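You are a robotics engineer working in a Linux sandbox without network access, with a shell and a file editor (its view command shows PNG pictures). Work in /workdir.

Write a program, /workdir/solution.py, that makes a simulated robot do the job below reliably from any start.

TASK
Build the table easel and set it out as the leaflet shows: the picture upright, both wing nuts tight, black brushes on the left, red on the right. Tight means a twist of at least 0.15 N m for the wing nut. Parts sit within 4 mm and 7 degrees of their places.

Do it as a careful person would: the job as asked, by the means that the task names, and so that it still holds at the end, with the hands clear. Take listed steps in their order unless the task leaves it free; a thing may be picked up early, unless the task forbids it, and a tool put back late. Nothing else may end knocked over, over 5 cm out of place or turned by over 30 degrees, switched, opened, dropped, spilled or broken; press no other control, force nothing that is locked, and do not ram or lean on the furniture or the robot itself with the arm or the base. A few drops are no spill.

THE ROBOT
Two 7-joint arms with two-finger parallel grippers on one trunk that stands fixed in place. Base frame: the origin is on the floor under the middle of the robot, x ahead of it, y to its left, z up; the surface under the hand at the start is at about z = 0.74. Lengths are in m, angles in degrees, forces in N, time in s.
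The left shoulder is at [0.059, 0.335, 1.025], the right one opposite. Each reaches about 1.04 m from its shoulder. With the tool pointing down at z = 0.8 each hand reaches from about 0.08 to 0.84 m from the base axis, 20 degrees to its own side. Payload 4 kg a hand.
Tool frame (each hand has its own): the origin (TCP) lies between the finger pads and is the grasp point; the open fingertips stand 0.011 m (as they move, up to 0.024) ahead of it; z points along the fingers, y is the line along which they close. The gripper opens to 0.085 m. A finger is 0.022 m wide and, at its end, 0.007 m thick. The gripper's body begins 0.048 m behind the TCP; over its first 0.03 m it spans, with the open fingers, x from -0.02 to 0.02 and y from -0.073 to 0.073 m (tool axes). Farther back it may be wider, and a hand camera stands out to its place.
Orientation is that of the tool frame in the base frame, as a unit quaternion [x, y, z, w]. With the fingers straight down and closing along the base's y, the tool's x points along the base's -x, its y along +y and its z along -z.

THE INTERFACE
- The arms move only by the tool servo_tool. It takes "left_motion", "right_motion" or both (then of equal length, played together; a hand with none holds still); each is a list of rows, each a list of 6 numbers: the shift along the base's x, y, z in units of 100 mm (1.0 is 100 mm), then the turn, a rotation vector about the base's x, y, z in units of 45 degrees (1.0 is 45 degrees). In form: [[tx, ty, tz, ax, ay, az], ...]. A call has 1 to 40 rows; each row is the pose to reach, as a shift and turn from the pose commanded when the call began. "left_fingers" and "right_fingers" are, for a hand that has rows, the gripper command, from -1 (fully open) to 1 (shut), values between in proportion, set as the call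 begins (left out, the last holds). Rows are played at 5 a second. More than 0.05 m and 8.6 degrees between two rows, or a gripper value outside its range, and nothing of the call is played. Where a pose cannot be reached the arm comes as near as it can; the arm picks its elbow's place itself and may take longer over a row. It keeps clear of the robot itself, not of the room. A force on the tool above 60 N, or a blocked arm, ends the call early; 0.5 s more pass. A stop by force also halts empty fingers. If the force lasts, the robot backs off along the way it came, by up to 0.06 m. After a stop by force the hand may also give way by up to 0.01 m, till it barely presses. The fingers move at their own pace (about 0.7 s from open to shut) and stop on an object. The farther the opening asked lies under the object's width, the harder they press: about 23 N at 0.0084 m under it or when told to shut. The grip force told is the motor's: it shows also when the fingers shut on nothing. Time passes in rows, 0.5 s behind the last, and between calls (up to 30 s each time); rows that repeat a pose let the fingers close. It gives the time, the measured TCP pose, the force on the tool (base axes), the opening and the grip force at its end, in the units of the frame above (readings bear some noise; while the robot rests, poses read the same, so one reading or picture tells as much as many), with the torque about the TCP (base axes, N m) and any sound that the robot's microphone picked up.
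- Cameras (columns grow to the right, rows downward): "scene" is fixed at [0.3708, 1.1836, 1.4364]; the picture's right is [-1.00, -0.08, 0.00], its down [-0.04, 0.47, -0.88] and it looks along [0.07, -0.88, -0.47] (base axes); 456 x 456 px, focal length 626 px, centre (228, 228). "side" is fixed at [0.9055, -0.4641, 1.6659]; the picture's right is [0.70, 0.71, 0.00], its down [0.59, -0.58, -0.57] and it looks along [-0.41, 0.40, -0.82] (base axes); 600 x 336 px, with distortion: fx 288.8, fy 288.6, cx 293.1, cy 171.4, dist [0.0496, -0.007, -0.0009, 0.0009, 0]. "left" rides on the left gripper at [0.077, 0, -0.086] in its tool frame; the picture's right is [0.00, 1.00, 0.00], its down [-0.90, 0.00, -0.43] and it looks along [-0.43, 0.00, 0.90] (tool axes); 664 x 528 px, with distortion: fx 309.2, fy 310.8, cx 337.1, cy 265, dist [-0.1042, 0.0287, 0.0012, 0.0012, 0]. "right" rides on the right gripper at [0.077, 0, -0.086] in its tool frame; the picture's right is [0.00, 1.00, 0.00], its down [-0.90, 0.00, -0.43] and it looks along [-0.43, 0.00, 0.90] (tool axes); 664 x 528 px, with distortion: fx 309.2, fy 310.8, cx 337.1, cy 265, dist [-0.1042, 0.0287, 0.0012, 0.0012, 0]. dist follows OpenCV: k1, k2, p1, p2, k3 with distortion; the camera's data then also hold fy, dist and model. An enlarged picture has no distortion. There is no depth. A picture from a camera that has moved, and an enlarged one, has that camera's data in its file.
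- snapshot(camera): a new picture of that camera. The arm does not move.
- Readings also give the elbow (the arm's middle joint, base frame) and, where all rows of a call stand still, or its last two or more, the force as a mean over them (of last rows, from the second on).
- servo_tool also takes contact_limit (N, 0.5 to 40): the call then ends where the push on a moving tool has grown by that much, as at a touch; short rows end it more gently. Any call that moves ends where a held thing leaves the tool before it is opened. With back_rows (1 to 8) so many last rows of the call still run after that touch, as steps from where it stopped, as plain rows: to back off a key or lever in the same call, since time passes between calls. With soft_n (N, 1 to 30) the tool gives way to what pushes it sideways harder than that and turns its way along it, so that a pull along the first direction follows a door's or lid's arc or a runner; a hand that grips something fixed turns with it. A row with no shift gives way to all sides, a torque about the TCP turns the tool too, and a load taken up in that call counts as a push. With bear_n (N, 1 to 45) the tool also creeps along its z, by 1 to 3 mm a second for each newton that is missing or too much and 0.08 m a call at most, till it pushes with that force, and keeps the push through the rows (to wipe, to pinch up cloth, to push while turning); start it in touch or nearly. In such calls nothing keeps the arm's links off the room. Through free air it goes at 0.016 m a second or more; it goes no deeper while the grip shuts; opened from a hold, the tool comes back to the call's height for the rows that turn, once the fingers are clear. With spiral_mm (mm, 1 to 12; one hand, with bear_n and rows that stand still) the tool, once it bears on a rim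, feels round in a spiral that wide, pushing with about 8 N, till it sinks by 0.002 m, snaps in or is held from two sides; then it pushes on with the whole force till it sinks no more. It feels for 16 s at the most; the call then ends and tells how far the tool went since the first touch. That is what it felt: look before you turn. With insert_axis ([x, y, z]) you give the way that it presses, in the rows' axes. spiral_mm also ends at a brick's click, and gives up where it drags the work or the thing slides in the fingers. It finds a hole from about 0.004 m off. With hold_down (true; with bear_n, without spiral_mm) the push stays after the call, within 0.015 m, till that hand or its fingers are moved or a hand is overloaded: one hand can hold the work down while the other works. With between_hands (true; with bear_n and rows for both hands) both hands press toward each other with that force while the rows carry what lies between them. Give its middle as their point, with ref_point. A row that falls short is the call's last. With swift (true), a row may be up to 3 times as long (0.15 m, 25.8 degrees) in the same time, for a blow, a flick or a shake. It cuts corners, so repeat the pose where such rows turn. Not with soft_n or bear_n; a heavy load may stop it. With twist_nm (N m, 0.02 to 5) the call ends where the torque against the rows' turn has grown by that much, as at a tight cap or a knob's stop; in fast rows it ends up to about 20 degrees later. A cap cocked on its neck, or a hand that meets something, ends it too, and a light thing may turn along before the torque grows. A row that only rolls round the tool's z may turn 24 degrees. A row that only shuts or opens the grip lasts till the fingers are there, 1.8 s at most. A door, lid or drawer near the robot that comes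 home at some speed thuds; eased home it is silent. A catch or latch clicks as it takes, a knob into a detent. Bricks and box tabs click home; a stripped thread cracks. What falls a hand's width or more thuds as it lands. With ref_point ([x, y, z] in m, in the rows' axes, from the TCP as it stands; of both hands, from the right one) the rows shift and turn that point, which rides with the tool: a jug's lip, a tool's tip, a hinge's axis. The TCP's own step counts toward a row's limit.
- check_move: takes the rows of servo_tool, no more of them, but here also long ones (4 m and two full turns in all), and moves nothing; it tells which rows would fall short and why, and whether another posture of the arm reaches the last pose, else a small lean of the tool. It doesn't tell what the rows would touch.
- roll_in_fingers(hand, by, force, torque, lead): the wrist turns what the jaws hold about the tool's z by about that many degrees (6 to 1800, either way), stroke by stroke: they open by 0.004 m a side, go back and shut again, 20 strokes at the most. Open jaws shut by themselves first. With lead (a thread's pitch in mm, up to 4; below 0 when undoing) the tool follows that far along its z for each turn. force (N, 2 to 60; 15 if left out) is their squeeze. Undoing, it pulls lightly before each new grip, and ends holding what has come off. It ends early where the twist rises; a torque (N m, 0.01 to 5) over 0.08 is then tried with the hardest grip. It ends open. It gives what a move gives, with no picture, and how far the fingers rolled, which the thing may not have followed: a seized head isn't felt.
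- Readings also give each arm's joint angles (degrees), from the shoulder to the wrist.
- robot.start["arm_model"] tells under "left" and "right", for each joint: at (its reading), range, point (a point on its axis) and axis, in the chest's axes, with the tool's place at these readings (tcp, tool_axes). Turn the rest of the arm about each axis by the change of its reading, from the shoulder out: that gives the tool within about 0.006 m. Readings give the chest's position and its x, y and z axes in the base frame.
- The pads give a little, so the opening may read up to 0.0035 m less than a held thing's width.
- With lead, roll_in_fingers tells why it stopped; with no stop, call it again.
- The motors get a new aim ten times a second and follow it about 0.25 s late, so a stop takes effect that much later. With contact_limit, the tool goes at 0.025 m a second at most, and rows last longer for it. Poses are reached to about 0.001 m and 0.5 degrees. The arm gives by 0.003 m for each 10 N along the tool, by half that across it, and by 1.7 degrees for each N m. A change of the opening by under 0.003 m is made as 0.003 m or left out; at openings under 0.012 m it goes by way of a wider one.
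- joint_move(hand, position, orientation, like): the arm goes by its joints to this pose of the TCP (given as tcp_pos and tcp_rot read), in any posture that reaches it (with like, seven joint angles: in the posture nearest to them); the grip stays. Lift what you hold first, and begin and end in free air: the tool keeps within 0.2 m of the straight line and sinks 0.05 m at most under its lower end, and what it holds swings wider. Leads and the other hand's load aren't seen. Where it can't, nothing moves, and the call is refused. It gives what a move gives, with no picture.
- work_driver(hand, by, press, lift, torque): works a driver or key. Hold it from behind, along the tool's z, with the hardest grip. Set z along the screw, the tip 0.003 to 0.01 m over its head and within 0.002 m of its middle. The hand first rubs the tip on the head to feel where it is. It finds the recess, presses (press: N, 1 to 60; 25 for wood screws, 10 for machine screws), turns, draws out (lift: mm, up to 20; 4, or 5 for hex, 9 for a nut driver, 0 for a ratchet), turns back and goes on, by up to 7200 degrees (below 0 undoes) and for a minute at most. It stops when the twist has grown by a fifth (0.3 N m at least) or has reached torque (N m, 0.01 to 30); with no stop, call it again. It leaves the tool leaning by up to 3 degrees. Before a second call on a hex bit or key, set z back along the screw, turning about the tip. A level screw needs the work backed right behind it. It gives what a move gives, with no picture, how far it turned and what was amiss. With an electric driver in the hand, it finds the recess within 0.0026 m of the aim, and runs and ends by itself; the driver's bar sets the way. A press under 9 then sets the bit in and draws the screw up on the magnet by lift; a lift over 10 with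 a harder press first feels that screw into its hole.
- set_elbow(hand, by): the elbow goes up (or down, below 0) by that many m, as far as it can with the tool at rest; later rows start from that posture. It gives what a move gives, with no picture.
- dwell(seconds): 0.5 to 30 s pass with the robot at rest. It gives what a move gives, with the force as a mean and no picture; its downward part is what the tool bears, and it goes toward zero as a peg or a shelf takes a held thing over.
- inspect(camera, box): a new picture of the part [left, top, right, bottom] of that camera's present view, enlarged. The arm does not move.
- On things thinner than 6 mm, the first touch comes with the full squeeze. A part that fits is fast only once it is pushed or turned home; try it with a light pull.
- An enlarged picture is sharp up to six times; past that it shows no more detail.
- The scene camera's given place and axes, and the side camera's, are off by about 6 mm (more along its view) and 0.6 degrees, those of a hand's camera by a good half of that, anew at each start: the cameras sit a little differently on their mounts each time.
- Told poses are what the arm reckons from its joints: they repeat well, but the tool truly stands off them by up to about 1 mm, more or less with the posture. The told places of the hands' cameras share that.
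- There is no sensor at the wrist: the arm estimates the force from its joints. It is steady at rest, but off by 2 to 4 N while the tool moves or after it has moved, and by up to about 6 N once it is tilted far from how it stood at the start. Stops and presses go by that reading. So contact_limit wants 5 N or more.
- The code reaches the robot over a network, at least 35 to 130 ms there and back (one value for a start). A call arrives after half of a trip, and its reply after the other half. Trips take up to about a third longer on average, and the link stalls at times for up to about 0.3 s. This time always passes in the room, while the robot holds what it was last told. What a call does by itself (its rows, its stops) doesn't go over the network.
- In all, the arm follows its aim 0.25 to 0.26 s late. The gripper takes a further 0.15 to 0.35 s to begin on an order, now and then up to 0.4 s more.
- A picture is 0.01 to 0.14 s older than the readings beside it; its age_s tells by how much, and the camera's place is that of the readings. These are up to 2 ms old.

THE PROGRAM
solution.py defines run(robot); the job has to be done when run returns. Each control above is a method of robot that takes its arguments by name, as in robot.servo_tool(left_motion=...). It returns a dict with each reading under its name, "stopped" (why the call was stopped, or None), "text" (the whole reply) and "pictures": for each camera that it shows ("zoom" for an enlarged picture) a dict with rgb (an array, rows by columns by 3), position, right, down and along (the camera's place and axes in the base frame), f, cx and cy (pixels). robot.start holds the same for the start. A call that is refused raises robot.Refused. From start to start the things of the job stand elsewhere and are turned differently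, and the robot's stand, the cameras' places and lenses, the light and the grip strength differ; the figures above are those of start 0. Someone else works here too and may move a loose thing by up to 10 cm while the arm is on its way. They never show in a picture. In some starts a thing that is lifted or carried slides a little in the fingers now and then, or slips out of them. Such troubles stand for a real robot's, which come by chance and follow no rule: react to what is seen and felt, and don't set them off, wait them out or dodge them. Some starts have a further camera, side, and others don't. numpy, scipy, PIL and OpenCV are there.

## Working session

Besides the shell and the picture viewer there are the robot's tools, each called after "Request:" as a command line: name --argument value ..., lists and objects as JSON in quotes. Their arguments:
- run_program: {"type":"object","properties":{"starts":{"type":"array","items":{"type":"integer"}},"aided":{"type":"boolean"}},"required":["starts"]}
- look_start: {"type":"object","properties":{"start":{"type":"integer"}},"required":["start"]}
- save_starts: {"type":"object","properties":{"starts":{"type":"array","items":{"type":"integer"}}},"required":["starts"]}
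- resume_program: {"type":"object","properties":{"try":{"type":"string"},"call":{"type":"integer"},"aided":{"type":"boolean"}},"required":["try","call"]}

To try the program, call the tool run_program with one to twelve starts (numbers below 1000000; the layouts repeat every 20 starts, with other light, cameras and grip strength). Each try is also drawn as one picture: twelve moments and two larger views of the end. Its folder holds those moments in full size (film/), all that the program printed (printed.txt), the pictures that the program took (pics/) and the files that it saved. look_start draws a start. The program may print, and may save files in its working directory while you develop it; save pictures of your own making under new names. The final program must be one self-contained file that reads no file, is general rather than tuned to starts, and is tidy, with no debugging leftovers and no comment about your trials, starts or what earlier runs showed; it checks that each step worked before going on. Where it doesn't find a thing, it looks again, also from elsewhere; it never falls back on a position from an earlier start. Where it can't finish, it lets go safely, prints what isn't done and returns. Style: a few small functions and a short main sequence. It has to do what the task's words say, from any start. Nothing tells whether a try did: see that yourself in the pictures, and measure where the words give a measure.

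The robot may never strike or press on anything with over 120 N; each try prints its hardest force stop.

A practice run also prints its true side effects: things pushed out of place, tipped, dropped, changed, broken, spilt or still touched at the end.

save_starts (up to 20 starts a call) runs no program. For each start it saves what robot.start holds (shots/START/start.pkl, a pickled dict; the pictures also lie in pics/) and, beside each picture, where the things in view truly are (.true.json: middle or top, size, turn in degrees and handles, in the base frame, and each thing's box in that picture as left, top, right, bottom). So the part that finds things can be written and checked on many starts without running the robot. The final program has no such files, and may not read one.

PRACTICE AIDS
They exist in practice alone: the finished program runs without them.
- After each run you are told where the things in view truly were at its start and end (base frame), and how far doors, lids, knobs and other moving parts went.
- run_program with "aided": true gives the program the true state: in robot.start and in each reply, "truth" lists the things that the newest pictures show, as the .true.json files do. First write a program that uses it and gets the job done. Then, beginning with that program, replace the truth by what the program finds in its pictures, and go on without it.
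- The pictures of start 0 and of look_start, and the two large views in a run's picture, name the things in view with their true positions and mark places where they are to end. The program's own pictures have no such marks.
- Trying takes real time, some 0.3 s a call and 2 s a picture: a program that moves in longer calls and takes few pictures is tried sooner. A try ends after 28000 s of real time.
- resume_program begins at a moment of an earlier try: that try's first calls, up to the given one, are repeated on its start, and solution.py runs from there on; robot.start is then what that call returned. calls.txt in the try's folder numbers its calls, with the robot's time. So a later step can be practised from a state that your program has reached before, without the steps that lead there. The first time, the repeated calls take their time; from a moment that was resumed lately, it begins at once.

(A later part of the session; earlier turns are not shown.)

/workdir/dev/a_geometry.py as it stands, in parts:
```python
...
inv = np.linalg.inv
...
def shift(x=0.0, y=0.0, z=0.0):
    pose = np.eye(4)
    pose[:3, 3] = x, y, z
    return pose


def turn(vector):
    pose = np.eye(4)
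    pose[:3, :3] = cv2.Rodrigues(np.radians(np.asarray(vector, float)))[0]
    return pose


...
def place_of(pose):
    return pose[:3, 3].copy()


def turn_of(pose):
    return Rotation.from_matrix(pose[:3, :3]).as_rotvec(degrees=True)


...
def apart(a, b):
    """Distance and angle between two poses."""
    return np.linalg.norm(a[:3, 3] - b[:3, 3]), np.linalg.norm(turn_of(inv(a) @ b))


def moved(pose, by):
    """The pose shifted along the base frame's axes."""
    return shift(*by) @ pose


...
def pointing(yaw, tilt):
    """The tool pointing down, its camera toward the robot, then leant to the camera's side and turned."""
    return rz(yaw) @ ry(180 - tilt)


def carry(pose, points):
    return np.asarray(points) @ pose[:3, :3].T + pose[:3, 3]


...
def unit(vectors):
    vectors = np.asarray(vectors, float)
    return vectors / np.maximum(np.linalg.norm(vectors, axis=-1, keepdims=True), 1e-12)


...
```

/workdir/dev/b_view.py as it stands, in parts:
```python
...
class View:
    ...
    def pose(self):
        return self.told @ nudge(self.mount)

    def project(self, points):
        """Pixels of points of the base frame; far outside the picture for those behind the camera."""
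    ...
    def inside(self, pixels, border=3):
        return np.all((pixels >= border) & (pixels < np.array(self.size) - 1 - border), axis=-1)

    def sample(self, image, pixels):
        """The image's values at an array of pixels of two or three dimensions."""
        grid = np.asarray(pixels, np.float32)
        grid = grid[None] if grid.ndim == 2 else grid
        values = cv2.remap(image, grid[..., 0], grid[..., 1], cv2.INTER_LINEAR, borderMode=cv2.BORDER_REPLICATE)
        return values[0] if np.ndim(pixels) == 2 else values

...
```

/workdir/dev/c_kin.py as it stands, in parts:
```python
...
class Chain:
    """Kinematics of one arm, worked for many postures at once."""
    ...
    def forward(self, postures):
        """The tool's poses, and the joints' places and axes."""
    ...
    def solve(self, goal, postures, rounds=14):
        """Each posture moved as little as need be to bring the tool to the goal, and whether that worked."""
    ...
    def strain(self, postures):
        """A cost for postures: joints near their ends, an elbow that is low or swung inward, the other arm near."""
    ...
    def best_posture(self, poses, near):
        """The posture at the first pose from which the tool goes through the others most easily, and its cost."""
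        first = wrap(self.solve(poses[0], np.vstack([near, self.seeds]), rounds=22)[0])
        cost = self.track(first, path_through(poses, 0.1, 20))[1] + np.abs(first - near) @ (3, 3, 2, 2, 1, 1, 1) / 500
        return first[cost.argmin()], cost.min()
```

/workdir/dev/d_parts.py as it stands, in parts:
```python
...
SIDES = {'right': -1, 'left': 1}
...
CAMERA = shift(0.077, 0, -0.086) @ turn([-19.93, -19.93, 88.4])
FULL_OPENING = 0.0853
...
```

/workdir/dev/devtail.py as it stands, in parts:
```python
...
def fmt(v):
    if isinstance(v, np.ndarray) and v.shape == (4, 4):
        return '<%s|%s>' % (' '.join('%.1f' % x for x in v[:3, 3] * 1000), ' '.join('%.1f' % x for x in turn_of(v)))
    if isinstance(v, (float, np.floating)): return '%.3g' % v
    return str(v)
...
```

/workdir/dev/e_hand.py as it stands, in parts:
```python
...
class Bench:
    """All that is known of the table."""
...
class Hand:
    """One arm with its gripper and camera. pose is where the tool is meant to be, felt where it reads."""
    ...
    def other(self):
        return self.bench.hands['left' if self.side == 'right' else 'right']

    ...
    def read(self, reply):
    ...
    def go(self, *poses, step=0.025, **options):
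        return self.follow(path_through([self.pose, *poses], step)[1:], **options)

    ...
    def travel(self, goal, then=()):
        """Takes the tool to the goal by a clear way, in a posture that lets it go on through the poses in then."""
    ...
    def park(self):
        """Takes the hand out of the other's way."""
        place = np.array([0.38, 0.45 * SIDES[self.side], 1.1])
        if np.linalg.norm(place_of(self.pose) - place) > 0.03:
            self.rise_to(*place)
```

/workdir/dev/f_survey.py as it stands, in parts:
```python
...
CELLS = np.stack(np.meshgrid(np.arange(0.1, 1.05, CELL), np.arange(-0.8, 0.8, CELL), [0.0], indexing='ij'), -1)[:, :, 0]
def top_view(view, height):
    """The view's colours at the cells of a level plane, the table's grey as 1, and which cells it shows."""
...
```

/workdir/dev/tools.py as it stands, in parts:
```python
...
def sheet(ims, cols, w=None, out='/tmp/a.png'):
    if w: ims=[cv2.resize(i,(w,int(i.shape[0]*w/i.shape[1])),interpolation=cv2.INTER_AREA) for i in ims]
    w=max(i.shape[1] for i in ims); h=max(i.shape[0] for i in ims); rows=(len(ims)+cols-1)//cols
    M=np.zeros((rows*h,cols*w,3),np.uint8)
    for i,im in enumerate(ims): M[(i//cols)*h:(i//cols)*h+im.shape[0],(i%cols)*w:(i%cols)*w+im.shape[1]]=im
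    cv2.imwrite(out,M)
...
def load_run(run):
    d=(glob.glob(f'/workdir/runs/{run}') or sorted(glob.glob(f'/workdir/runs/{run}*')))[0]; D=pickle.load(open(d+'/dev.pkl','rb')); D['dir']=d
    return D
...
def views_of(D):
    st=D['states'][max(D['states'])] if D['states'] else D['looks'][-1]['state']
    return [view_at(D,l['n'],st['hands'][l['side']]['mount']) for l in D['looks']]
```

Request:
run_program --starts '[0,1,2,5,6,12,16,17]'

```text
start 0: the program ran to its end; ended at 88 s after 46 calls; force stops 0; side effects: none; picture: runs/022_start0/film.png
truly, at the start (base frame, m): easel base middle [0.531, 0.049, 0.77], turned -86.0 degrees; easel upright middle [0.656, 0.425, 0.859], turned -89.0 degrees; ledge peg middle [0.484, -0.165, 0.761], turned -90.0 degrees; steel washer middle [0.48, -0.265, 0.756], turned -90.0 degrees; blue water pot middle [0.358, -0.309, 0.761], turned 43.0 degrees; easel upright middle [0.657, 0.305, 0.859], turned -89.0 degrees; ledge peg middle [0.484, -0.215, 0.761], turned -90.0 degrees; steel washer middle [0.48, -0.315, 0.756], turned -90.0 degrees; blue water pot middle [0.731, -0.359, 0.761], turned 106.0 degrees; easel ledge middle [0.549, 0.364, 0.757], turned -89.0 degrees; painted landscape block middle [0.604, 0.364, 0.798], turned -89.0 degrees; easel clamp bar middle [0.484, 0.363, 0.758], turned -89.0 degrees; easel head rail middle [0.421, 0.362, 0.758], turned -89.0 degrees; four well china palette middle [0.541, -0.24, 0.754], turned -90.0 degrees; black mop paintbrush middle [0.658, -0.165, 0.83], turned -90.0 degrees; black mop paintbrush middle [0.658, -0.265, 0.83], turned -90.0 degrees
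truly, at the end (base frame, m): easel base middle [0.531, 0.049, 0.77], turned -86.0 degrees; easel upright middle [0.656, 0.425, 0.859], turned -89.0 degrees; ledge peg middle [0.484, -0.165, 0.761], turned -90.0 degrees; steel washer middle [0.48, -0.265, 0.756], turned -90.0 degrees; blue water pot middle [0.358, -0.309, 0.761], turned 43.0 degrees; easel upright middle [0.657, 0.305, 0.859], turned -89.0 degrees; ledge peg middle [0.484, -0.215, 0.761], turned -90.0 degrees; steel washer middle [0.48, -0.315, 0.756], turned -90.0 degrees; blue water pot middle [0.731, -0.359, 0.761], turned 106.0 degrees; easel ledge middle [0.549, 0.364, 0.757], turned -89.0 degrees; painted landscape block middle [0.604, 0.364, 0.798], turned -89.0 degrees; easel clamp bar middle [0.484, 0.363, 0.758], turned -89.0 degrees; easel head rail middle [0.421, 0.362, 0.758], turned -89.0 degrees; four well china palette middle [0.541, -0.24, 0.754], turned -90.0 degrees; black mop paintbrush middle [0.658, -0.165, 0.83], turned -90.0 degrees; black mop paintbrush middle [0.658, -0.265, 0.83], turned -90.0 degrees
[46 88s] real 77.9 cpu 14.2

start 1: the program ran to its end; ended at 12 s after 13 calls; force stops 0; side effects: none; picture: runs/022_start1/film.png
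truly, at the start (base frame, m): easel base middle [0.499, 0.053, 0.77], turned -84.0 degrees; easel upright middle [0.585, 0.43, 0.859], turned -86.0 degrees; ledge peg middle [0.438, -0.167, 0.761], turned -91.0 degrees; steel washer middle [0.433, -0.267, 0.756], turned -91.0 degrees; blue water pot middle [0.492, -0.468, 0.761], turned 73.0 degrees; easel upright middle [0.593, 0.31, 0.859], turned -86.0 degrees; ledge peg middle [0.438, -0.217, 0.761], turned -91.0 degrees; steel washer middle [0.433, -0.317, 0.756], turned -91.0 degrees; blue water pot middle [0.687, -0.4, 0.761], turned -116.0 degrees; easel ledge middle [0.481, 0.362, 0.757], turned -86.0 degrees; painted landscape block middle [0.536, 0.366, 0.798], turned -86.0 degrees; easel clamp bar middle [0.771, 0.382, 0.747], turned 99.0 degrees; easel head rail middle [0.353, 0.353, 0.758], turned -86.0 degrees; four well china palette middle [0.495, -0.242, 0.754], turned -91.0 degrees; black mop paintbrush middle [0.612, -0.168, 0.83], turned -91.0 degrees; black mop paintbrush middle [0.611, -0.268, 0.83], turned -91.0 degrees
truly, at the end (base frame, m): easel base middle [0.499, 0.053, 0.77], turned -84.0 degrees; easel upright middle [0.585, 0.43, 0.859], turned -86.0 degrees; ledge peg middle [0.438, -0.167, 0.761], turned -91.0 degrees; steel washer middle [0.433, -0.267, 0.756], turned -91.0 degrees; blue water pot middle [0.492, -0.468, 0.761], turned 73.0 degrees; easel upright middle [0.593, 0.31, 0.859], turned -86.0 degrees; ledge peg middle [0.438, -0.217, 0.761], turned -91.0 degrees; steel washer middle [0.433, -0.317, 0.756], turned -91.0 degrees; blue water pot middle [0.687, -0.4, 0.761], turned -116.0 degrees; easel ledge middle [0.481, 0.362, 0.757], turned -86.0 degrees;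 painted landscape block middle [0.536, 0.366, 0.798], turned -86.0 degrees; easel clamp bar middle [0.771, 0.382, 0.747], turned 99.0 degrees; easel head rail middle [0.353, 0.353, 0.758], turned -86.0 degrees; four well china palette middle [0.495, -0.242, 0.754], turned -91.0 degrees; black mop paintbrush middle [0.612, -0.168, 0.83], turned -91.0 degrees; black mop paintbrush middle [0.611, -0.268, 0.83], turned -91.0 degrees
[13 12s] EXC 807, in travel < 1440, in body < 1429, in dev_run <run_path>.Trouble: there is no clear way for the arm
[13 12s] real 12.2 cpu 1.67

start 2: the program ran to its end; ended at 19 s after 16 calls; force stops 0; side effects: none; picture: runs/022_start2/film.png
truly, at the start (base frame, m): easel base middle [0.61, -0.09, 0.77], turned -89.0 degrees; easel upright middle [0.695, 0.259, 0.859], turned -91.0 degrees; ledge peg middle [0.534, -0.315, 0.761], turned -90.0 degrees; steel washer middle [0.53, -0.415, 0.756], turned -90.0 degrees; blue water pot middle [0.794, -0.44, 0.761], turned 78.0 degrees; easel upright middle [0.693, 0.139, 0.859], turned -91.0 degrees; ledge peg middle [0.534, -0.365, 0.761], turned -90.0 degrees; steel washer middle [0.53, -0.465, 0.756], turned -90.0 degrees; blue water pot middle [0.412, -0.382, 0.761], turned -49.0 degrees; easel ledge middle [0.586, 0.201, 0.757], turned -91.0 degrees; painted landscape block middle [0.641, 0.2, 0.798], turned -91.0 degrees; easel clamp bar middle [0.521, 0.202, 0.758], turned -91.0 degrees; easel head rail middle [0.458, 0.203, 0.758], turned -91.0 degrees; four well china palette middle [0.591, -0.39, 0.754], turned -90.0 degrees; black mop paintbrush middle [0.708, -0.315, 0.83], turned -90.0 degrees; black mop paintbrush middle [0.708, -0.415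, 0.83], turned -90.0 degrees
truly, at the end (base frame, m): easel base middle [0.61, -0.09, 0.77], turned -89.0 degrees; easel upright middle [0.695, 0.259, 0.859], turned -91.0 degrees; ledge peg middle [0.534, -0.315, 0.761], turned -90.0 degrees; steel washer middle [0.53, -0.415, 0.756], turned -90.0 degrees; blue water pot middle [0.794, -0.44, 0.761], turned 78.0 degrees; easel upright middle [0.693, 0.139, 0.859], turned -91.0 degrees; ledge peg middle [0.534, -0.365, 0.761], turned -90.0 degrees; steel washer middle [0.53, -0.465, 0.756], turned -90.0 degrees; blue water pot middle [0.412, -0.382, 0.761], turned -49.0 degrees; easel ledge middle [0.586, 0.201, 0.757], turned -91.0 degrees; painted landscape block middle [0.641, 0.2, 0.798], turned -91.0 degrees; easel clamp bar middle [0.521, 0.202, 0.758], turned -91.0 degrees; easel head rail middle [0.458, 0.203, 0.758], turned -91.0 degrees; four well china palette middle [0.591, -0.39, 0.754], turned -90.0 degrees; black mop paintbrush middle [0.708, -0.315, 0.83], turned -90.0 degrees; black mop paintbrush middle [0.708, -0.415, 0.83], turned -90.0 degrees
[16 18s] EXC 807, in travel < 1440, in body < 1429, in dev_run <run_path>.Trouble: there is no clear way for the arm
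[16 18s] real 17.5 cpu 1.44

start 5: the program ran to its end; ended at 63 s after 39 calls; force stops 0; side effects: none; picture: runs/022_start5/film.png
truly, at the start (base frame, m): easel base middle [0.461, -0.004, 0.77], turned -91.0 degrees; easel upright middle [0.563, 0.368, 0.859], turned -87.0 degrees; ledge peg middle [0.384, -0.215, 0.761], turned -90.0 degrees; steel washer middle [0.38, -0.315, 0.756], turned -90.0 degrees; blue water pot middle [0.628, -0.307, 0.761], turned 36.0 degrees; easel upright middle [0.569, 0.248, 0.859], turned -87.0 degrees; ledge peg middle [0.384, -0.265, 0.761], turned -90.0 degrees; steel washer middle [0.38, -0.365, 0.756], turned -90.0 degrees; blue water pot middle [0.477, -0.543, 0.761], turned 23.0 degrees; easel ledge middle [0.458, 0.302, 0.757], turned -87.0 degrees; painted landscape block middle [0.513, 0.305, 0.798], turned -87.0 degrees; easel clamp bar middle [0.733, 0.119, 0.747], turned 57.0 degrees; easel head rail middle [0.33, 0.295, 0.758], turned -87.0 degrees; four well china palette middle [0.441, -0.29, 0.754], turned -90.0 degrees; black mop paintbrush middle [0.558, -0.215, 0.83], turned -90.0 degrees; black mop paintbrush middle [0.558, -0.315, 0.83], turned -90.0 degrees
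truly, at the end (base frame, m): easel base middle [0.461, -0.004, 0.77], turned -91.0 degrees; easel upright middle [0.563, 0.368, 0.859], turned -87.0 degrees; ledge peg middle [0.384, -0.215, 0.761], turned -90.0 degrees; steel washer middle [0.38, -0.315, 0.756], turned -90.0 degrees; blue water pot middle [0.628, -0.307, 0.761], turned 36.0 degrees; easel upright middle [0.569, 0.248, 0.859], turned -87.0 degrees; ledge peg middle [0.384, -0.265, 0.761], turned -90.0 degrees; steel washer middle [0.38, -0.365, 0.756], turned -90.0 degrees; blue water pot middle [0.477, -0.543, 0.761], turned 23.0 degrees; easel ledge middle [0.458, 0.302, 0.757], turned -87.0 degrees; painted landscape block middle [0.513, 0.305, 0.798], turned -87.0 degrees; easel clamp bar middle [0.733, 0.119, 0.747], turned 57.0 degrees; easel head rail middle [0.33, 0.295, 0.758], turned -87.0 degrees; four well china palette middle [0.441, -0.29, 0.754], turned -90.0 degrees; black mop paintbrush middle [0.558, -0.215, 0.83], turned -90.0 degrees; black mop paintbrush middle [0.558, -0.315, 0.83], turned -90.0 degrees
[39 63s] real 65.1 cpu 14.2

start 6: the program ran to its end; ended at 35 s after 20 calls; force stops 0; side effects: none; picture: runs/022_start6/film.png
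truly, at the start (base frame, m): easel base middle [0.515, -0.038, 0.77], turned -82.0 degrees; easel upright middle [0.595, 0.343, 0.859], turned -90.0 degrees; ledge peg middle [0.434, -0.265, 0.761], turned -90.0 degrees; steel washer middle [0.43, -0.365, 0.756], turned -90.0 degrees; blue water pot middle [0.504, -0.518, 0.761], turned 138.0 degrees; easel upright middle [0.595, 0.223, 0.859], turned -90.0 degrees; ledge peg middle [0.434, -0.315, 0.761], turned -90.0 degrees; steel washer middle [0.43, -0.415, 0.756], turned -90.0 degrees; blue water pot middle [0.692, -0.445, 0.761], turned -175.0 degrees; easel ledge middle [0.487, 0.283, 0.757], turned -90.0 degrees; painted landscape block middle [0.542, 0.283, 0.798], turned -90.0 degrees; easel clamp bar middle [0.647, 0.289, 0.752], turned -95.0 degrees; easel head rail middle [0.359, 0.284, 0.758], turned -90.0 degrees; four well china palette middle [0.491, -0.34, 0.754], turned -90.0 degrees; black mop paintbrush middle [0.608, -0.265, 0.83], turned -90.0 degrees; black mop paintbrush middle [0.608, -0.365, 0.83], turned -90.0 degrees
truly, at the end (base frame, m): easel base middle [0.515, -0.038, 0.77], turned -82.0 degrees; easel upright middle [0.595, 0.343, 0.859], turned -90.0 degrees; ledge peg middle [0.434, -0.265, 0.761], turned -90.0 degrees; steel washer middle [0.43, -0.365, 0.756], turned -90.0 degrees; blue water pot middle [0.504, -0.518, 0.761], turned 138.0 degrees; easel upright middle [0.595, 0.223, 0.859], turned -90.0 degrees; ledge peg middle [0.434, -0.315, 0.761], turned -90.0 degrees; steel washer middle [0.43, -0.415, 0.756], turned -90.0 degrees; blue water pot middle [0.692, -0.445, 0.761], turned -175.0 degrees; easel ledge middle [0.487, 0.283, 0.757], turned -90.0 degrees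; painted landscape block middle [0.542, 0.283, 0.798], turned -90.0 degrees; easel clamp bar middle [0.647, 0.289, 0.752], turned -95.0 degrees; easel head rail middle [0.359, 0.284, 0.758], turned -90.0 degrees; four well china palette middle [0.491, -0.34, 0.754], turned -90.0 degrees; black mop paintbrush middle [0.608, -0.265, 0.83], turned -90.0 degrees; black mop paintbrush middle [0.608, -0.365, 0.83], turned -90.0 degrees
[20 35s] EXC 807, in travel < 1440, in body < 1429, in dev_run <run_path>.Trouble: there is no clear way for the arm
[20 35s] real 26.9 cpu 1.48

start 12: the program ran to its end; ended at 35 s after 20 calls; force stops 0; side effects: none; picture: runs/022_start12/film.png
truly, at the start (base frame, m): easel base middle [0.382, -0.093, 0.77], turned -94.0 degrees; easel upright middle [0.504, 0.261, 0.859], turned -89.0 degrees; ledge peg middle [0.317, -0.314, 0.761], turned -92.0 degrees; steel washer middle [0.31, -0.413, 0.756], turned -92.0 degrees; blue water pot middle [0.599, -0.435, 0.761], turned 174.0 degrees; easel upright middle [0.507, 0.141, 0.859], turned -89.0 degrees; ledge peg middle [0.316, -0.364, 0.761], turned -92.0 degrees; steel washer middle [0.309, -0.463, 0.756], turned -92.0 degrees; blue water pot middle [0.699, -0.085, 0.761], turned -24.0 degrees; easel ledge middle [0.398, 0.198, 0.757], turned -89.0 degrees; painted landscape block middle [0.453, 0.2, 0.798], turned -89.0 degrees; easel clamp bar middle [0.333, 0.197, 0.758], turned -89.0 degrees; easel head rail middle [0.27, 0.196, 0.758], turned -89.0 degrees; four well china palette middle [0.372, -0.39, 0.754], turned -92.0 degrees; black mop paintbrush middle [0.491, -0.319, 0.83], turned -92.0 degrees; black mop paintbrush middle [0.488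, -0.419, 0.83], turned -92.0 degrees
truly, at the end (base frame, m): easel base middle [0.382, -0.093, 0.77], turned -94.0 degrees; easel upright middle [0.504, 0.261, 0.859], turned -89.0 degrees; ledge peg middle [0.317, -0.314, 0.761], turned -92.0 degrees; steel washer middle [0.31, -0.413, 0.756], turned -92.0 degrees; blue water pot middle [0.599, -0.435, 0.761], turned 174.0 degrees; easel upright middle [0.507, 0.141, 0.859], turned -89.0 degrees; ledge peg middle [0.316, -0.364, 0.761], turned -92.0 degrees; steel washer middle [0.309, -0.463, 0.756], turned -92.0 degrees; blue water pot middle [0.699, -0.085, 0.761], turned -24.0 degrees; easel ledge middle [0.398, 0.198, 0.757], turned -89.0 degrees; painted landscape block middle [0.453, 0.2, 0.798], turned -89.0 degrees; easel clamp bar middle [0.333, 0.197, 0.758], turned -89.0 degrees; easel head rail middle [0.27, 0.196, 0.758], turned -89.0 degrees; four well china palette middle [0.372, -0.39, 0.754], turned -92.0 degrees; black mop paintbrush middle [0.491, -0.319, 0.83], turned -92.0 degrees; black mop paintbrush middle [0.488, -0.419, 0.83], turned -92.0 degrees
[20 35s] EXC 807, in travel < 1440, in body < 1429, in dev_run <run_path>.Trouble: there is no clear way for the arm
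[20 35s] real 26.6 cpu 1.51

start 16: the program ran to its end; ended at 104 s after 51 calls; force stops 0; side effects: none; picture: runs/022_start16/film.png
truly, at the start (base frame, m): easel base middle [0.404, -0.036, 0.77], turned -83.0 degrees; easel upright middle [0.508, 0.32, 0.859], turned -90.0 degrees; ledge peg middle [0.334, -0.265, 0.761], turned -90.0 degrees; steel washer middle [0.33, -0.365, 0.756], turned -90.0 degrees; blue water pot middle [0.553, -0.504, 0.761], turned 86.0 degrees; easel upright middle [0.508, 0.2, 0.859], turned -90.0 degrees; ledge peg middle [0.334, -0.315, 0.761], turned -90.0 degrees; steel washer middle [0.33, -0.415, 0.756], turned -90.0 degrees; blue water pot middle [0.283, -0.361, 0.767], turned -100.0 degrees; easel ledge middle [0.4, 0.26, 0.757], turned -90.0 degrees; painted landscape block middle [0.455, 0.26, 0.798], turned -90.0 degrees; easel clamp bar middle [0.335, 0.26, 0.758], turned -90.0 degrees; easel head rail middle [0.272, 0.26, 0.758], turned -90.0 degrees; four well china palette middle [0.391, -0.34, 0.754], turned -90.0 degrees; black mop paintbrush middle [0.508, -0.265, 0.83], turned -90.0 degrees; black mop paintbrush middle [0.508, -0.365, 0.83], turned -90.0 degrees
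truly, at the end (base frame, m): easel base middle [0.404, -0.036, 0.77], turned -83.0 degrees; easel upright middle [0.508, 0.32, 0.859], turned -90.0 degrees; ledge peg middle [0.334, -0.265, 0.761], turned -90.0 degrees; steel washer middle [0.33, -0.365, 0.756], turned -90.0 degrees; blue water pot middle [0.553, -0.504, 0.761], turned 86.0 degrees; easel upright middle [0.508, 0.2, 0.859], turned -90.0 degrees; ledge peg middle [0.334, -0.315, 0.761], turned -90.0 degrees; steel washer middle [0.33, -0.415, 0.756], turned -90.0 degrees; blue water pot middle [0.283, -0.361, 0.767], turned -100.0 degrees; easel ledge middle [0.4, 0.26, 0.757], turned -90.0 degrees; painted landscape block middle [0.455, 0.26, 0.798], turned -90.0 degrees; easel clamp bar middle [0.335, 0.26, 0.758], turned -90.0 degrees; easel head rail middle [0.272, 0.26, 0.758], turned -90.0 degrees; four well china palette middle [0.391, -0.34, 0.754], turned -90.0 degrees; black mop paintbrush middle [0.508, -0.265, 0.83], turned -90.0 degrees; black mop paintbrush middle [0.508, -0.365, 0.83], turned -90.0 degrees
[51 104s] real 88.2 cpu 13.8

start 17: the program ran to its end; ended at 85 s after 44 calls; force stops 0; side effects: none; picture: runs/022_start17/film.png
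truly, at the start (base frame, m): easel base middle [0.575, 0.006, 0.77], turned -90.0 degrees; easel upright middle [0.691, 0.365, 0.859], turned -88.0 degrees; ledge peg middle [0.534, -0.215, 0.761], turned -90.0 degrees; steel washer middle [0.53, -0.315, 0.756], turned -90.0 degrees; blue water pot middle [0.75, -0.1, 0.761], turned -166.0 degrees; easel upright middle [0.695, 0.245, 0.859], turned -88.0 degrees; ledge peg middle [0.534, -0.265, 0.761], turned -90.0 degrees; steel washer middle [0.53, -0.365, 0.756], turned -90.0 degrees; blue water pot middle [0.786, -0.334, 0.761], turned -146.0 degrees; easel ledge middle [0.585, 0.302, 0.757], turned -88.0 degrees; painted landscape block middle [0.64, 0.304, 0.798], turned -88.0 degrees; easel clamp bar middle [0.926, 0.293, 0.747], turned -74.0 degrees; easel head rail middle [0.457, 0.299, 0.758], turned -88.0 degrees; four well china palette middle [0.591, -0.29, 0.754], turned -90.0 degrees; black mop paintbrush middle [0.708, -0.215, 0.83], turned -90.0 degrees; black mop paintbrush middle [0.708, -0.315, 0.83], turned -90.0 degrees
truly, at the end (base frame, m): easel base middle [0.575, 0.006, 0.77], turned -90.0 degrees; easel upright middle [0.691, 0.365, 0.859], turned -88.0 degrees; ledge peg middle [0.534, -0.215, 0.761], turned -90.0 degrees; steel washer middle [0.53, -0.315, 0.756], turned -90.0 degrees; blue water pot middle [0.75, -0.1, 0.761], turned -166.0 degrees; easel upright middle [0.695, 0.245, 0.859], turned -88.0 degrees; ledge peg middle [0.534, -0.265, 0.761], turned -90.0 degrees; steel washer middle [0.53, -0.365, 0.756], turned -90.0 degrees; blue water pot middle [0.786, -0.334, 0.761], turned -146.0 degrees; easel ledge middle [0.585, 0.302, 0.757], turned -88.0 degrees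; painted landscape block middle [0.64, 0.304, 0.798], turned -88.0 degrees; easel clamp bar middle [0.926, 0.293, 0.747], turned -74.0 degrees; easel head rail middle [0.457, 0.299, 0.758], turned -88.0 degrees; four well china palette middle [0.591, -0.29, 0.754], turned -90.0 degrees; black mop paintbrush middle [0.708, -0.215, 0.83], turned -90.0 degrees; black mop paintbrush middle [0.708, -0.315, 0.83], turned -90.0 degrees
[44 85s] real 77.7 cpu 14.3
```

```bash
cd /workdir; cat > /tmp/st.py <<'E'
exec(open('dev/tools.py').read())
def stereo(first, second):
    way = carry(inv(first.pose), place_of(second.pose))
    down = unit(np.cross(Z, way))
    pixels = np.stack(np.meshgrid(np.arange(-370, 370), np.arange(-280, 280), [300]), -1)[:, :, 0]
    rays = pixels / 300 @ np.array([unit(way), down, np.cross(unit(way), down)])
    spots = [view.project(place_of(view.pose) + rays @ first.pose[:3, :3].T) for view in (first, second)]
    tones = [view.sample(view.tone, spot) for view, spot in zip((first, second), spots)]
    pair = [np.clip((tone - 3.2) * 104, 0, 255).astype(np.uint8) for tone in tones]
    matcher = cv2.StereoSGBM_create(0, 80, 5, 600, 2400, 1, 31, 15, 80, 1, cv2.STEREO_SGBM_MODE_HH)
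    shifts = matcher.compute(*pair) / 16
    grain = cv2.blur(np.abs(tones[0] - np.roll(tones[0], 2, axis=1)).max(axis=2), (5, 5))
    sure = (shifts > 8) & first.inside(spots[0], 6) & second.inside(np.roll(spots[1],0), -40)
    pts = rays * (300 * np.linalg.norm(way) / np.maximum(shifts,1))[..., None]
    return pts, sure, grain, first.sample(first.rgb, spots[0])
if __name__=='__main__':
  ims=[]
  for run,k in (('022_start0',0),('022_start0',2),('022_start16',0),('022_start16',2)):
    D=load_run(run); V=views_of(D); t=time.time()
    pts,sure,grain,rgb=stereo(V[k],V[k+1]); print(time.time()-t, np.percentile(grain,[10,25,50,75]))
    W=carry(V[k].pose,pts); h=W[...,2]-.74
    c=cv2.applyColorMap(np.clip(128+np.sign(h)*np.sqrt(abs(h)/.3)*127,0,255).astype(np.uint8),cv2.COLORMAP_TURBO); c[~sure]=0
    c2=c.copy(); c2[grain<.06]=0
    ims+=[rgb[:,:,::-1],c,c2]
  sheet(ims,3,560)
E
python3 /tmp/st.py
```

```text
0.30319952964782715 [0.01 0.01 0.01 0.03]
0.23576879501342773 [0.   0.01 0.01 0.04]
0.24078631401062012 [0.   0.01 0.01 0.04]
0.24761557579040527 [0.   0.   0.01 0.03]
```

View /tmp/a.png

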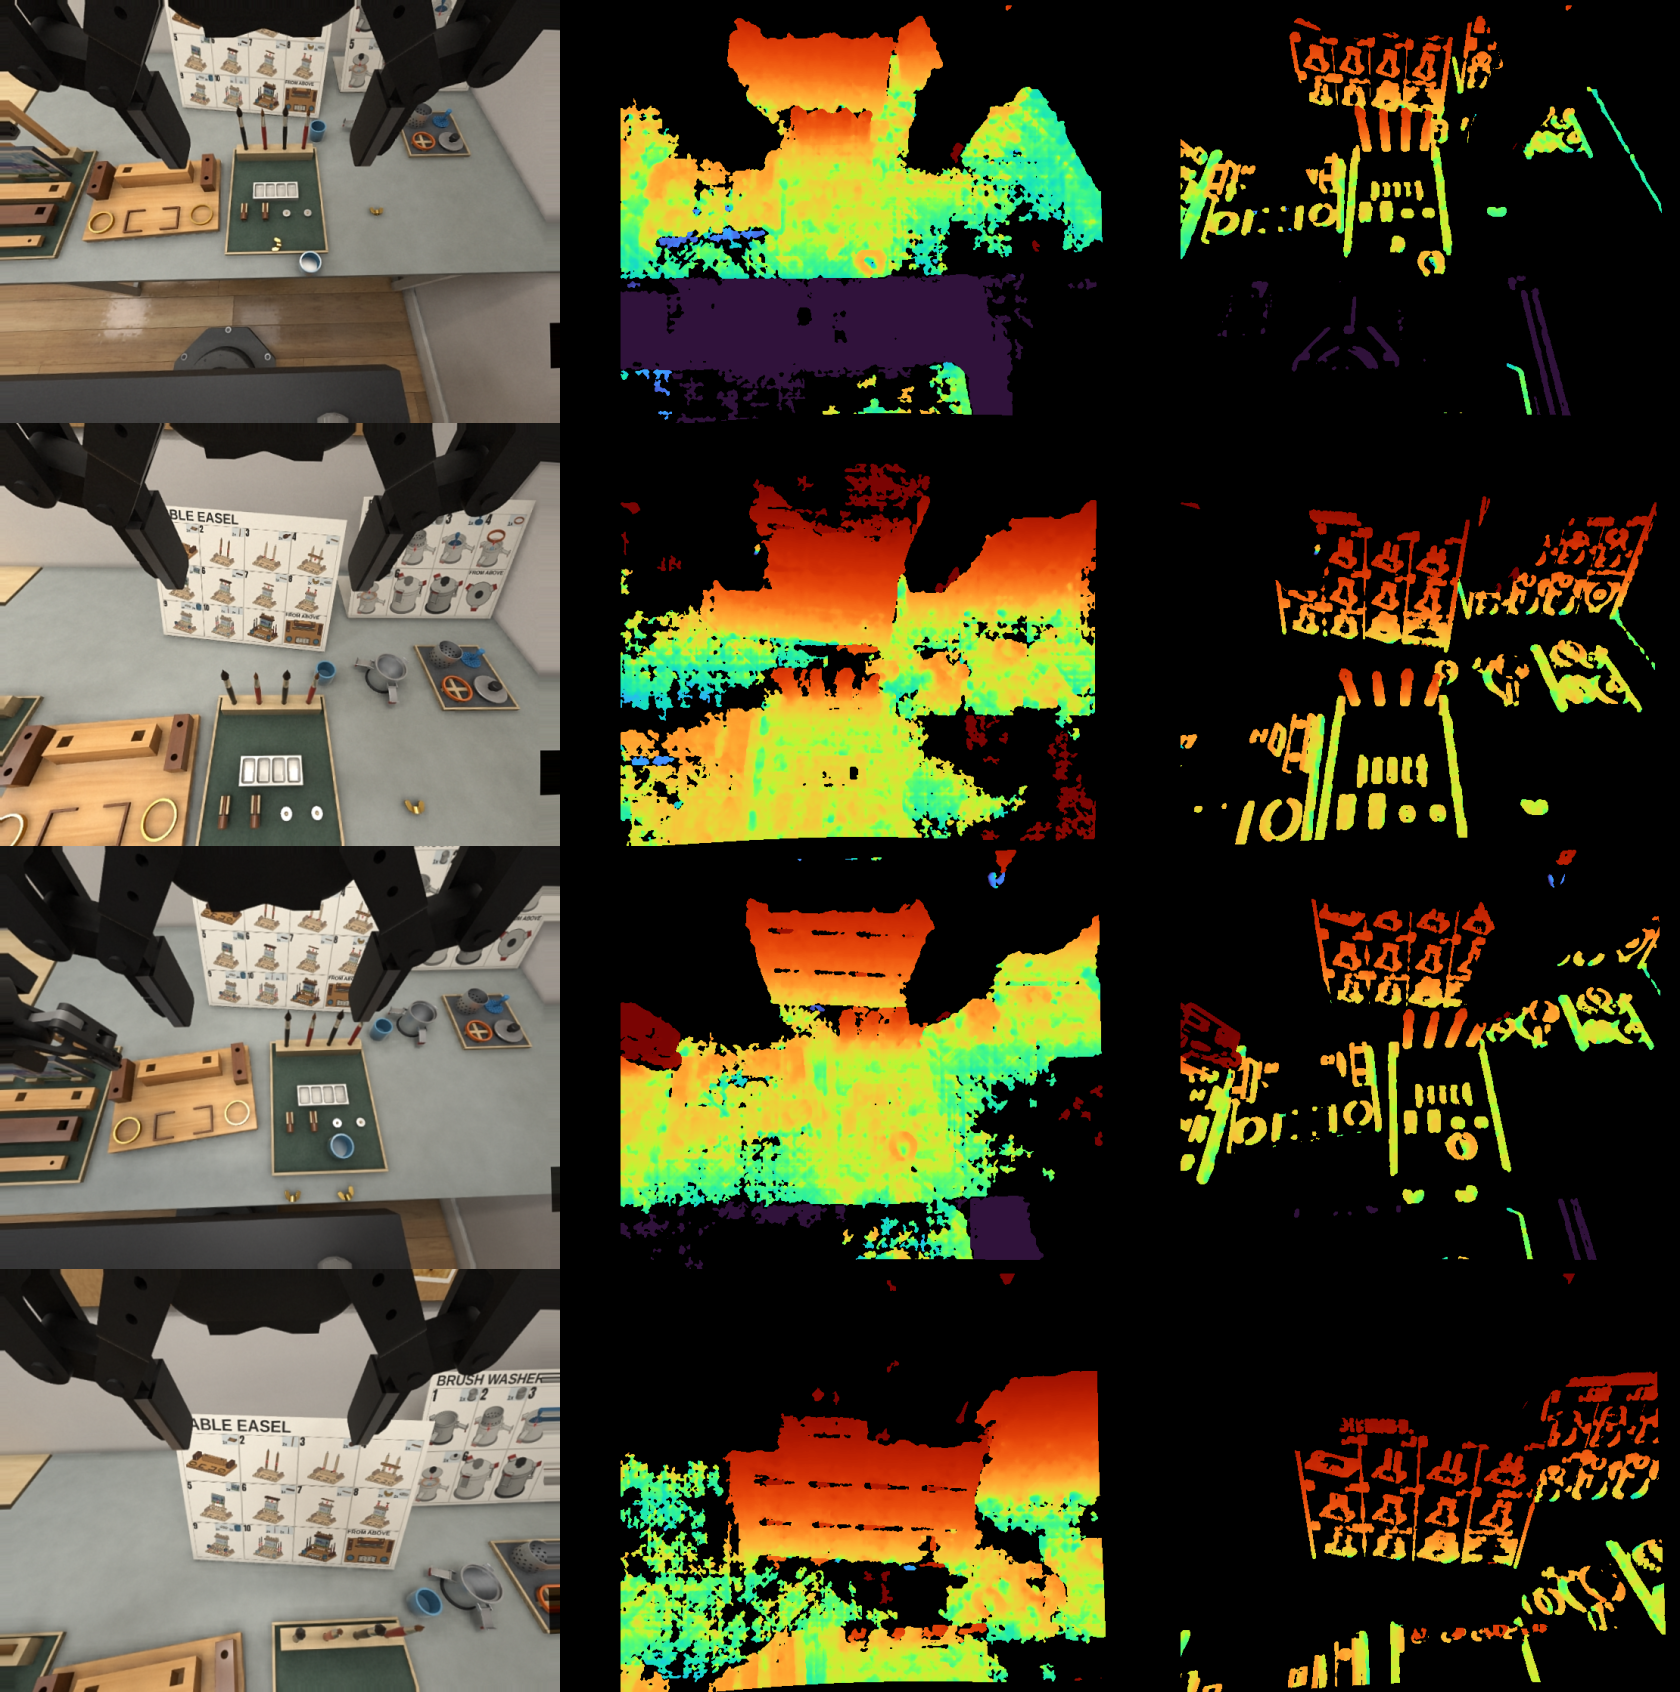

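```bash
cd /workdir; cat > dev/fake.py <<'E'
# offline stand-in for the robot: kinematics only
class Fake:
    class Refused(Exception): pass
    def __init__(self, n):
        self.start = pickle.load(open(f'/workdir/shots/{n}/start.pkl', 'rb')); self.now = {k: v for k, v in self.start.items() if k != 'pictures'}
        self.ch = {s: Chain(self.start, s) for s in SIDES}; self.q = {s: np.array(self.start[s + '_joint angles'], float) for s in SIDES}
        self.cmd = {s: self.ch[s].forward(self.q[s])[0][0] for s in SIDES}; self.t = 0; self.n = 0; self.bench = None; self.swing = 0; self.watch = None; self.width = {}
        for s in SIDES: self.put(s); self.start.update(self.now)
    def put(self, s):
        T = self.ch[s].forward(self.q[s])[0][0]
        self.now.update({s + '_tcp_pos': place_of(T), s + '_tcp_rot': Rotation.from_matrix(T[:3, :3]).as_quat(), s + '_joint angles': self.q[s].copy()})
        if self.watch: self.watch(s, T)
    def reply(self, stop=None, **k): self.n += 1; return dict(self.now, stopped=stop, time=self.t, text='', **k)
    def servo_tool(self, **kw):
        for s in SIDES:
            rows = kw.get(s + '_motion')
            if rows is None: continue
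            assert 1 <= len(rows) <= 40
            if s + '_fingers' in kw:
                o = (1 - kw[s + '_fingers']) / 2 * FULL_OPENING; self.now[s + '_opening'] = max(o, self.width.pop(s, 0)); self.t += .8
            c0 = last = self.cmd[s]
            for r in np.array(rows):
                T = shift(*place_of(c0) + r[:3] / 10) @ turn(r[3:] * 45) @ shift(*-place_of(c0)) @ c0
                d, a = apart(last, T); roll = abs(turn_of(inv(last) @ T)[2]) > .999 * a
                assert d < .0501 and a < (24.01 if roll else 8.61), (d, a)
                q, ok = self.ch[s].solve(T, self.q[s][None]); self.q[s] = q[0]; last = T; self.put(s); self.t += .2
                if not ok[0] or (abs(q[0]) > (175, 126, 175, 145, 175, 117, 175)).any(): print('   !! short', s, q[0])
            self.cmd[s] = last
        self.t += .6
        return self.reply()
    def joint_move(self, hand, position, orientation, like):
        q0 = self.q[hand]; d = abs(np.array(like) - q0).max(); self.t += 1 + d / 17; self.swing += 1 + d / 17
        for q in np.linspace(q0, like, int(d / 4) + 2)[1:]: self.q[hand] = q; self.put(hand)
        self.cmd[hand] = self.ch[hand].forward(self.q[hand])[0][0]
        return self.reply()
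    def pic(self, s):
        C = self.ch[s].forward(self.q[s])[0][0] @ CAMERA
        return dict(self.start['pictures'][s], rgb=np.zeros((528, 664, 3), np.uint8), position=place_of(C), right=C[:3, 0], down=C[:3, 1], along=C[:3, 2])
    def snapshot(self, camera): return self.reply(pictures={camera: self.pic(camera)})
    def inspect(self, camera, box): return self.reply(pictures={'zoom': self.pic(camera)})
E
cat > /tmp/t.py <<'E'
exec(open('dev/tools.py').read()); exec(open('dev/fake.py').read())
Hand.look=_look
for n in (1,2,6,12):
    R=Fake(n); bench=Bench(R)
    try:
      for side, hand in bench.hands.items():
        s=SIDES[side]
        for x,tilt in ((0.33,0),(0.58,12)):
            g=shift(x,0.24*s,1.16)@pointing(0,tilt); hand.travel(g); hand.go(moved(hand.pose,(0,0.04*s,0)))
        hand.park()
    except Trouble as e:
        print(n,side,x,e,hand.joints,hand.chain.strain(hand.joints[None]),hand.chain.best_posture([g],hand.joints),fmt(hand.pose),fmt(hand.other.pose),hand.other.joints)
E
python3 /tmp/t.py; grep -h . runs/022_start{1,2,6}/log.txt | cut -c1-200
```

```text
1 left 0.58 there is no clear way for the arm [-16.91  -5.11 -23.7   89.94  -2.06  94.74 173.15] [inf] (array([-12.82,  26.93, -45.35,  58.98,  24.29,  89.89, 154.96]), np.float64(0.6350305386269596)) <330.0 280.0 1160.0|-0.0 180.0 -0.0> <380.0 -450.0 1100.0|-39.0 -175.7 0.0> [-81.69  29.86 -96.43  90.88  29.67  92.43 140.66]
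2 left 0.58 there is no clear way for the arm [-19.01  -5.18 -25.49  89.92  -2.24  94.75 173.44] [inf] (array([-12.74,  26.84, -45.1 ,  59.04,  24.11,  89.83, 155.05]), np.float64(0.6451362761757757)) <330.0 280.0 1160.0|0.0 -180.0 -0.0> <380.0 -450.0 1100.0|90.0 155.9 0.0> [-49.28   5.57 -31.56  91.62   2.93  83.65 137.48]
12 left 0.58 there is no clear way for the arm [ -2.9   -5.06 -11.5   90.25  -1.01  94.7  171.38] [inf] (array([-12.75,  26.88, -45.17,  58.98,  24.18,  89.87, 155.03]), np.float64(0.715817461420971)) <330.0 280.0 1160.0|-0.0 180.0 -0.0> <380.0 -450.0 1100.0|90.0 155.9 0.0> [-49.16   5.56 -31.43  91.59   2.91  83.66 137.51]
[13 12s] EXC 807, in travel < 1440, in body < 1429, in dev_run <run_path>.Trouble: there is no clear way for the arm
[13 12s] real 12.2 cpu 1.67
[16 18s] EXC 807, in travel < 1440, in body < 1429, in dev_run <run_path>.Trouble: there is no clear way for the arm
[16 18s] real 17.5 cpu 1.44
[20 35s] EXC 807, in travel < 1440, in body < 1429, in dev_run <run_path>.Trouble: there is no clear way for the arm
[20 35s] real 26.9 cpu 1.48
```

```bash
cd /workdir; cat > /tmp/t.py <<'E'
__name__='x'
exec(open('/tmp/st.py').read())
ims=[]
for n in (0,1,2,5,6,12,16,17):
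    D=load_run(f'022_start{n}'); V=views_of(D)
    tops=[]
    for v in V[0:3:2]:
        c,sh=top_view(v,.75); im=np.clip(c*150,0,255).astype(np.uint8)[:,:,::-1]*sh[...,None]; tops.append(im)
    im=np.where(tops[0].any(2,keepdims=True)&(CELLS[...,:1]<.55),tops[0],tops[1])[::-1,::-1][80:,300:]
    ims.append(np.ascontiguousarray(im))
sheet(ims,4)
E
python3 /tmp/t.py
```

```text
(no output)
```

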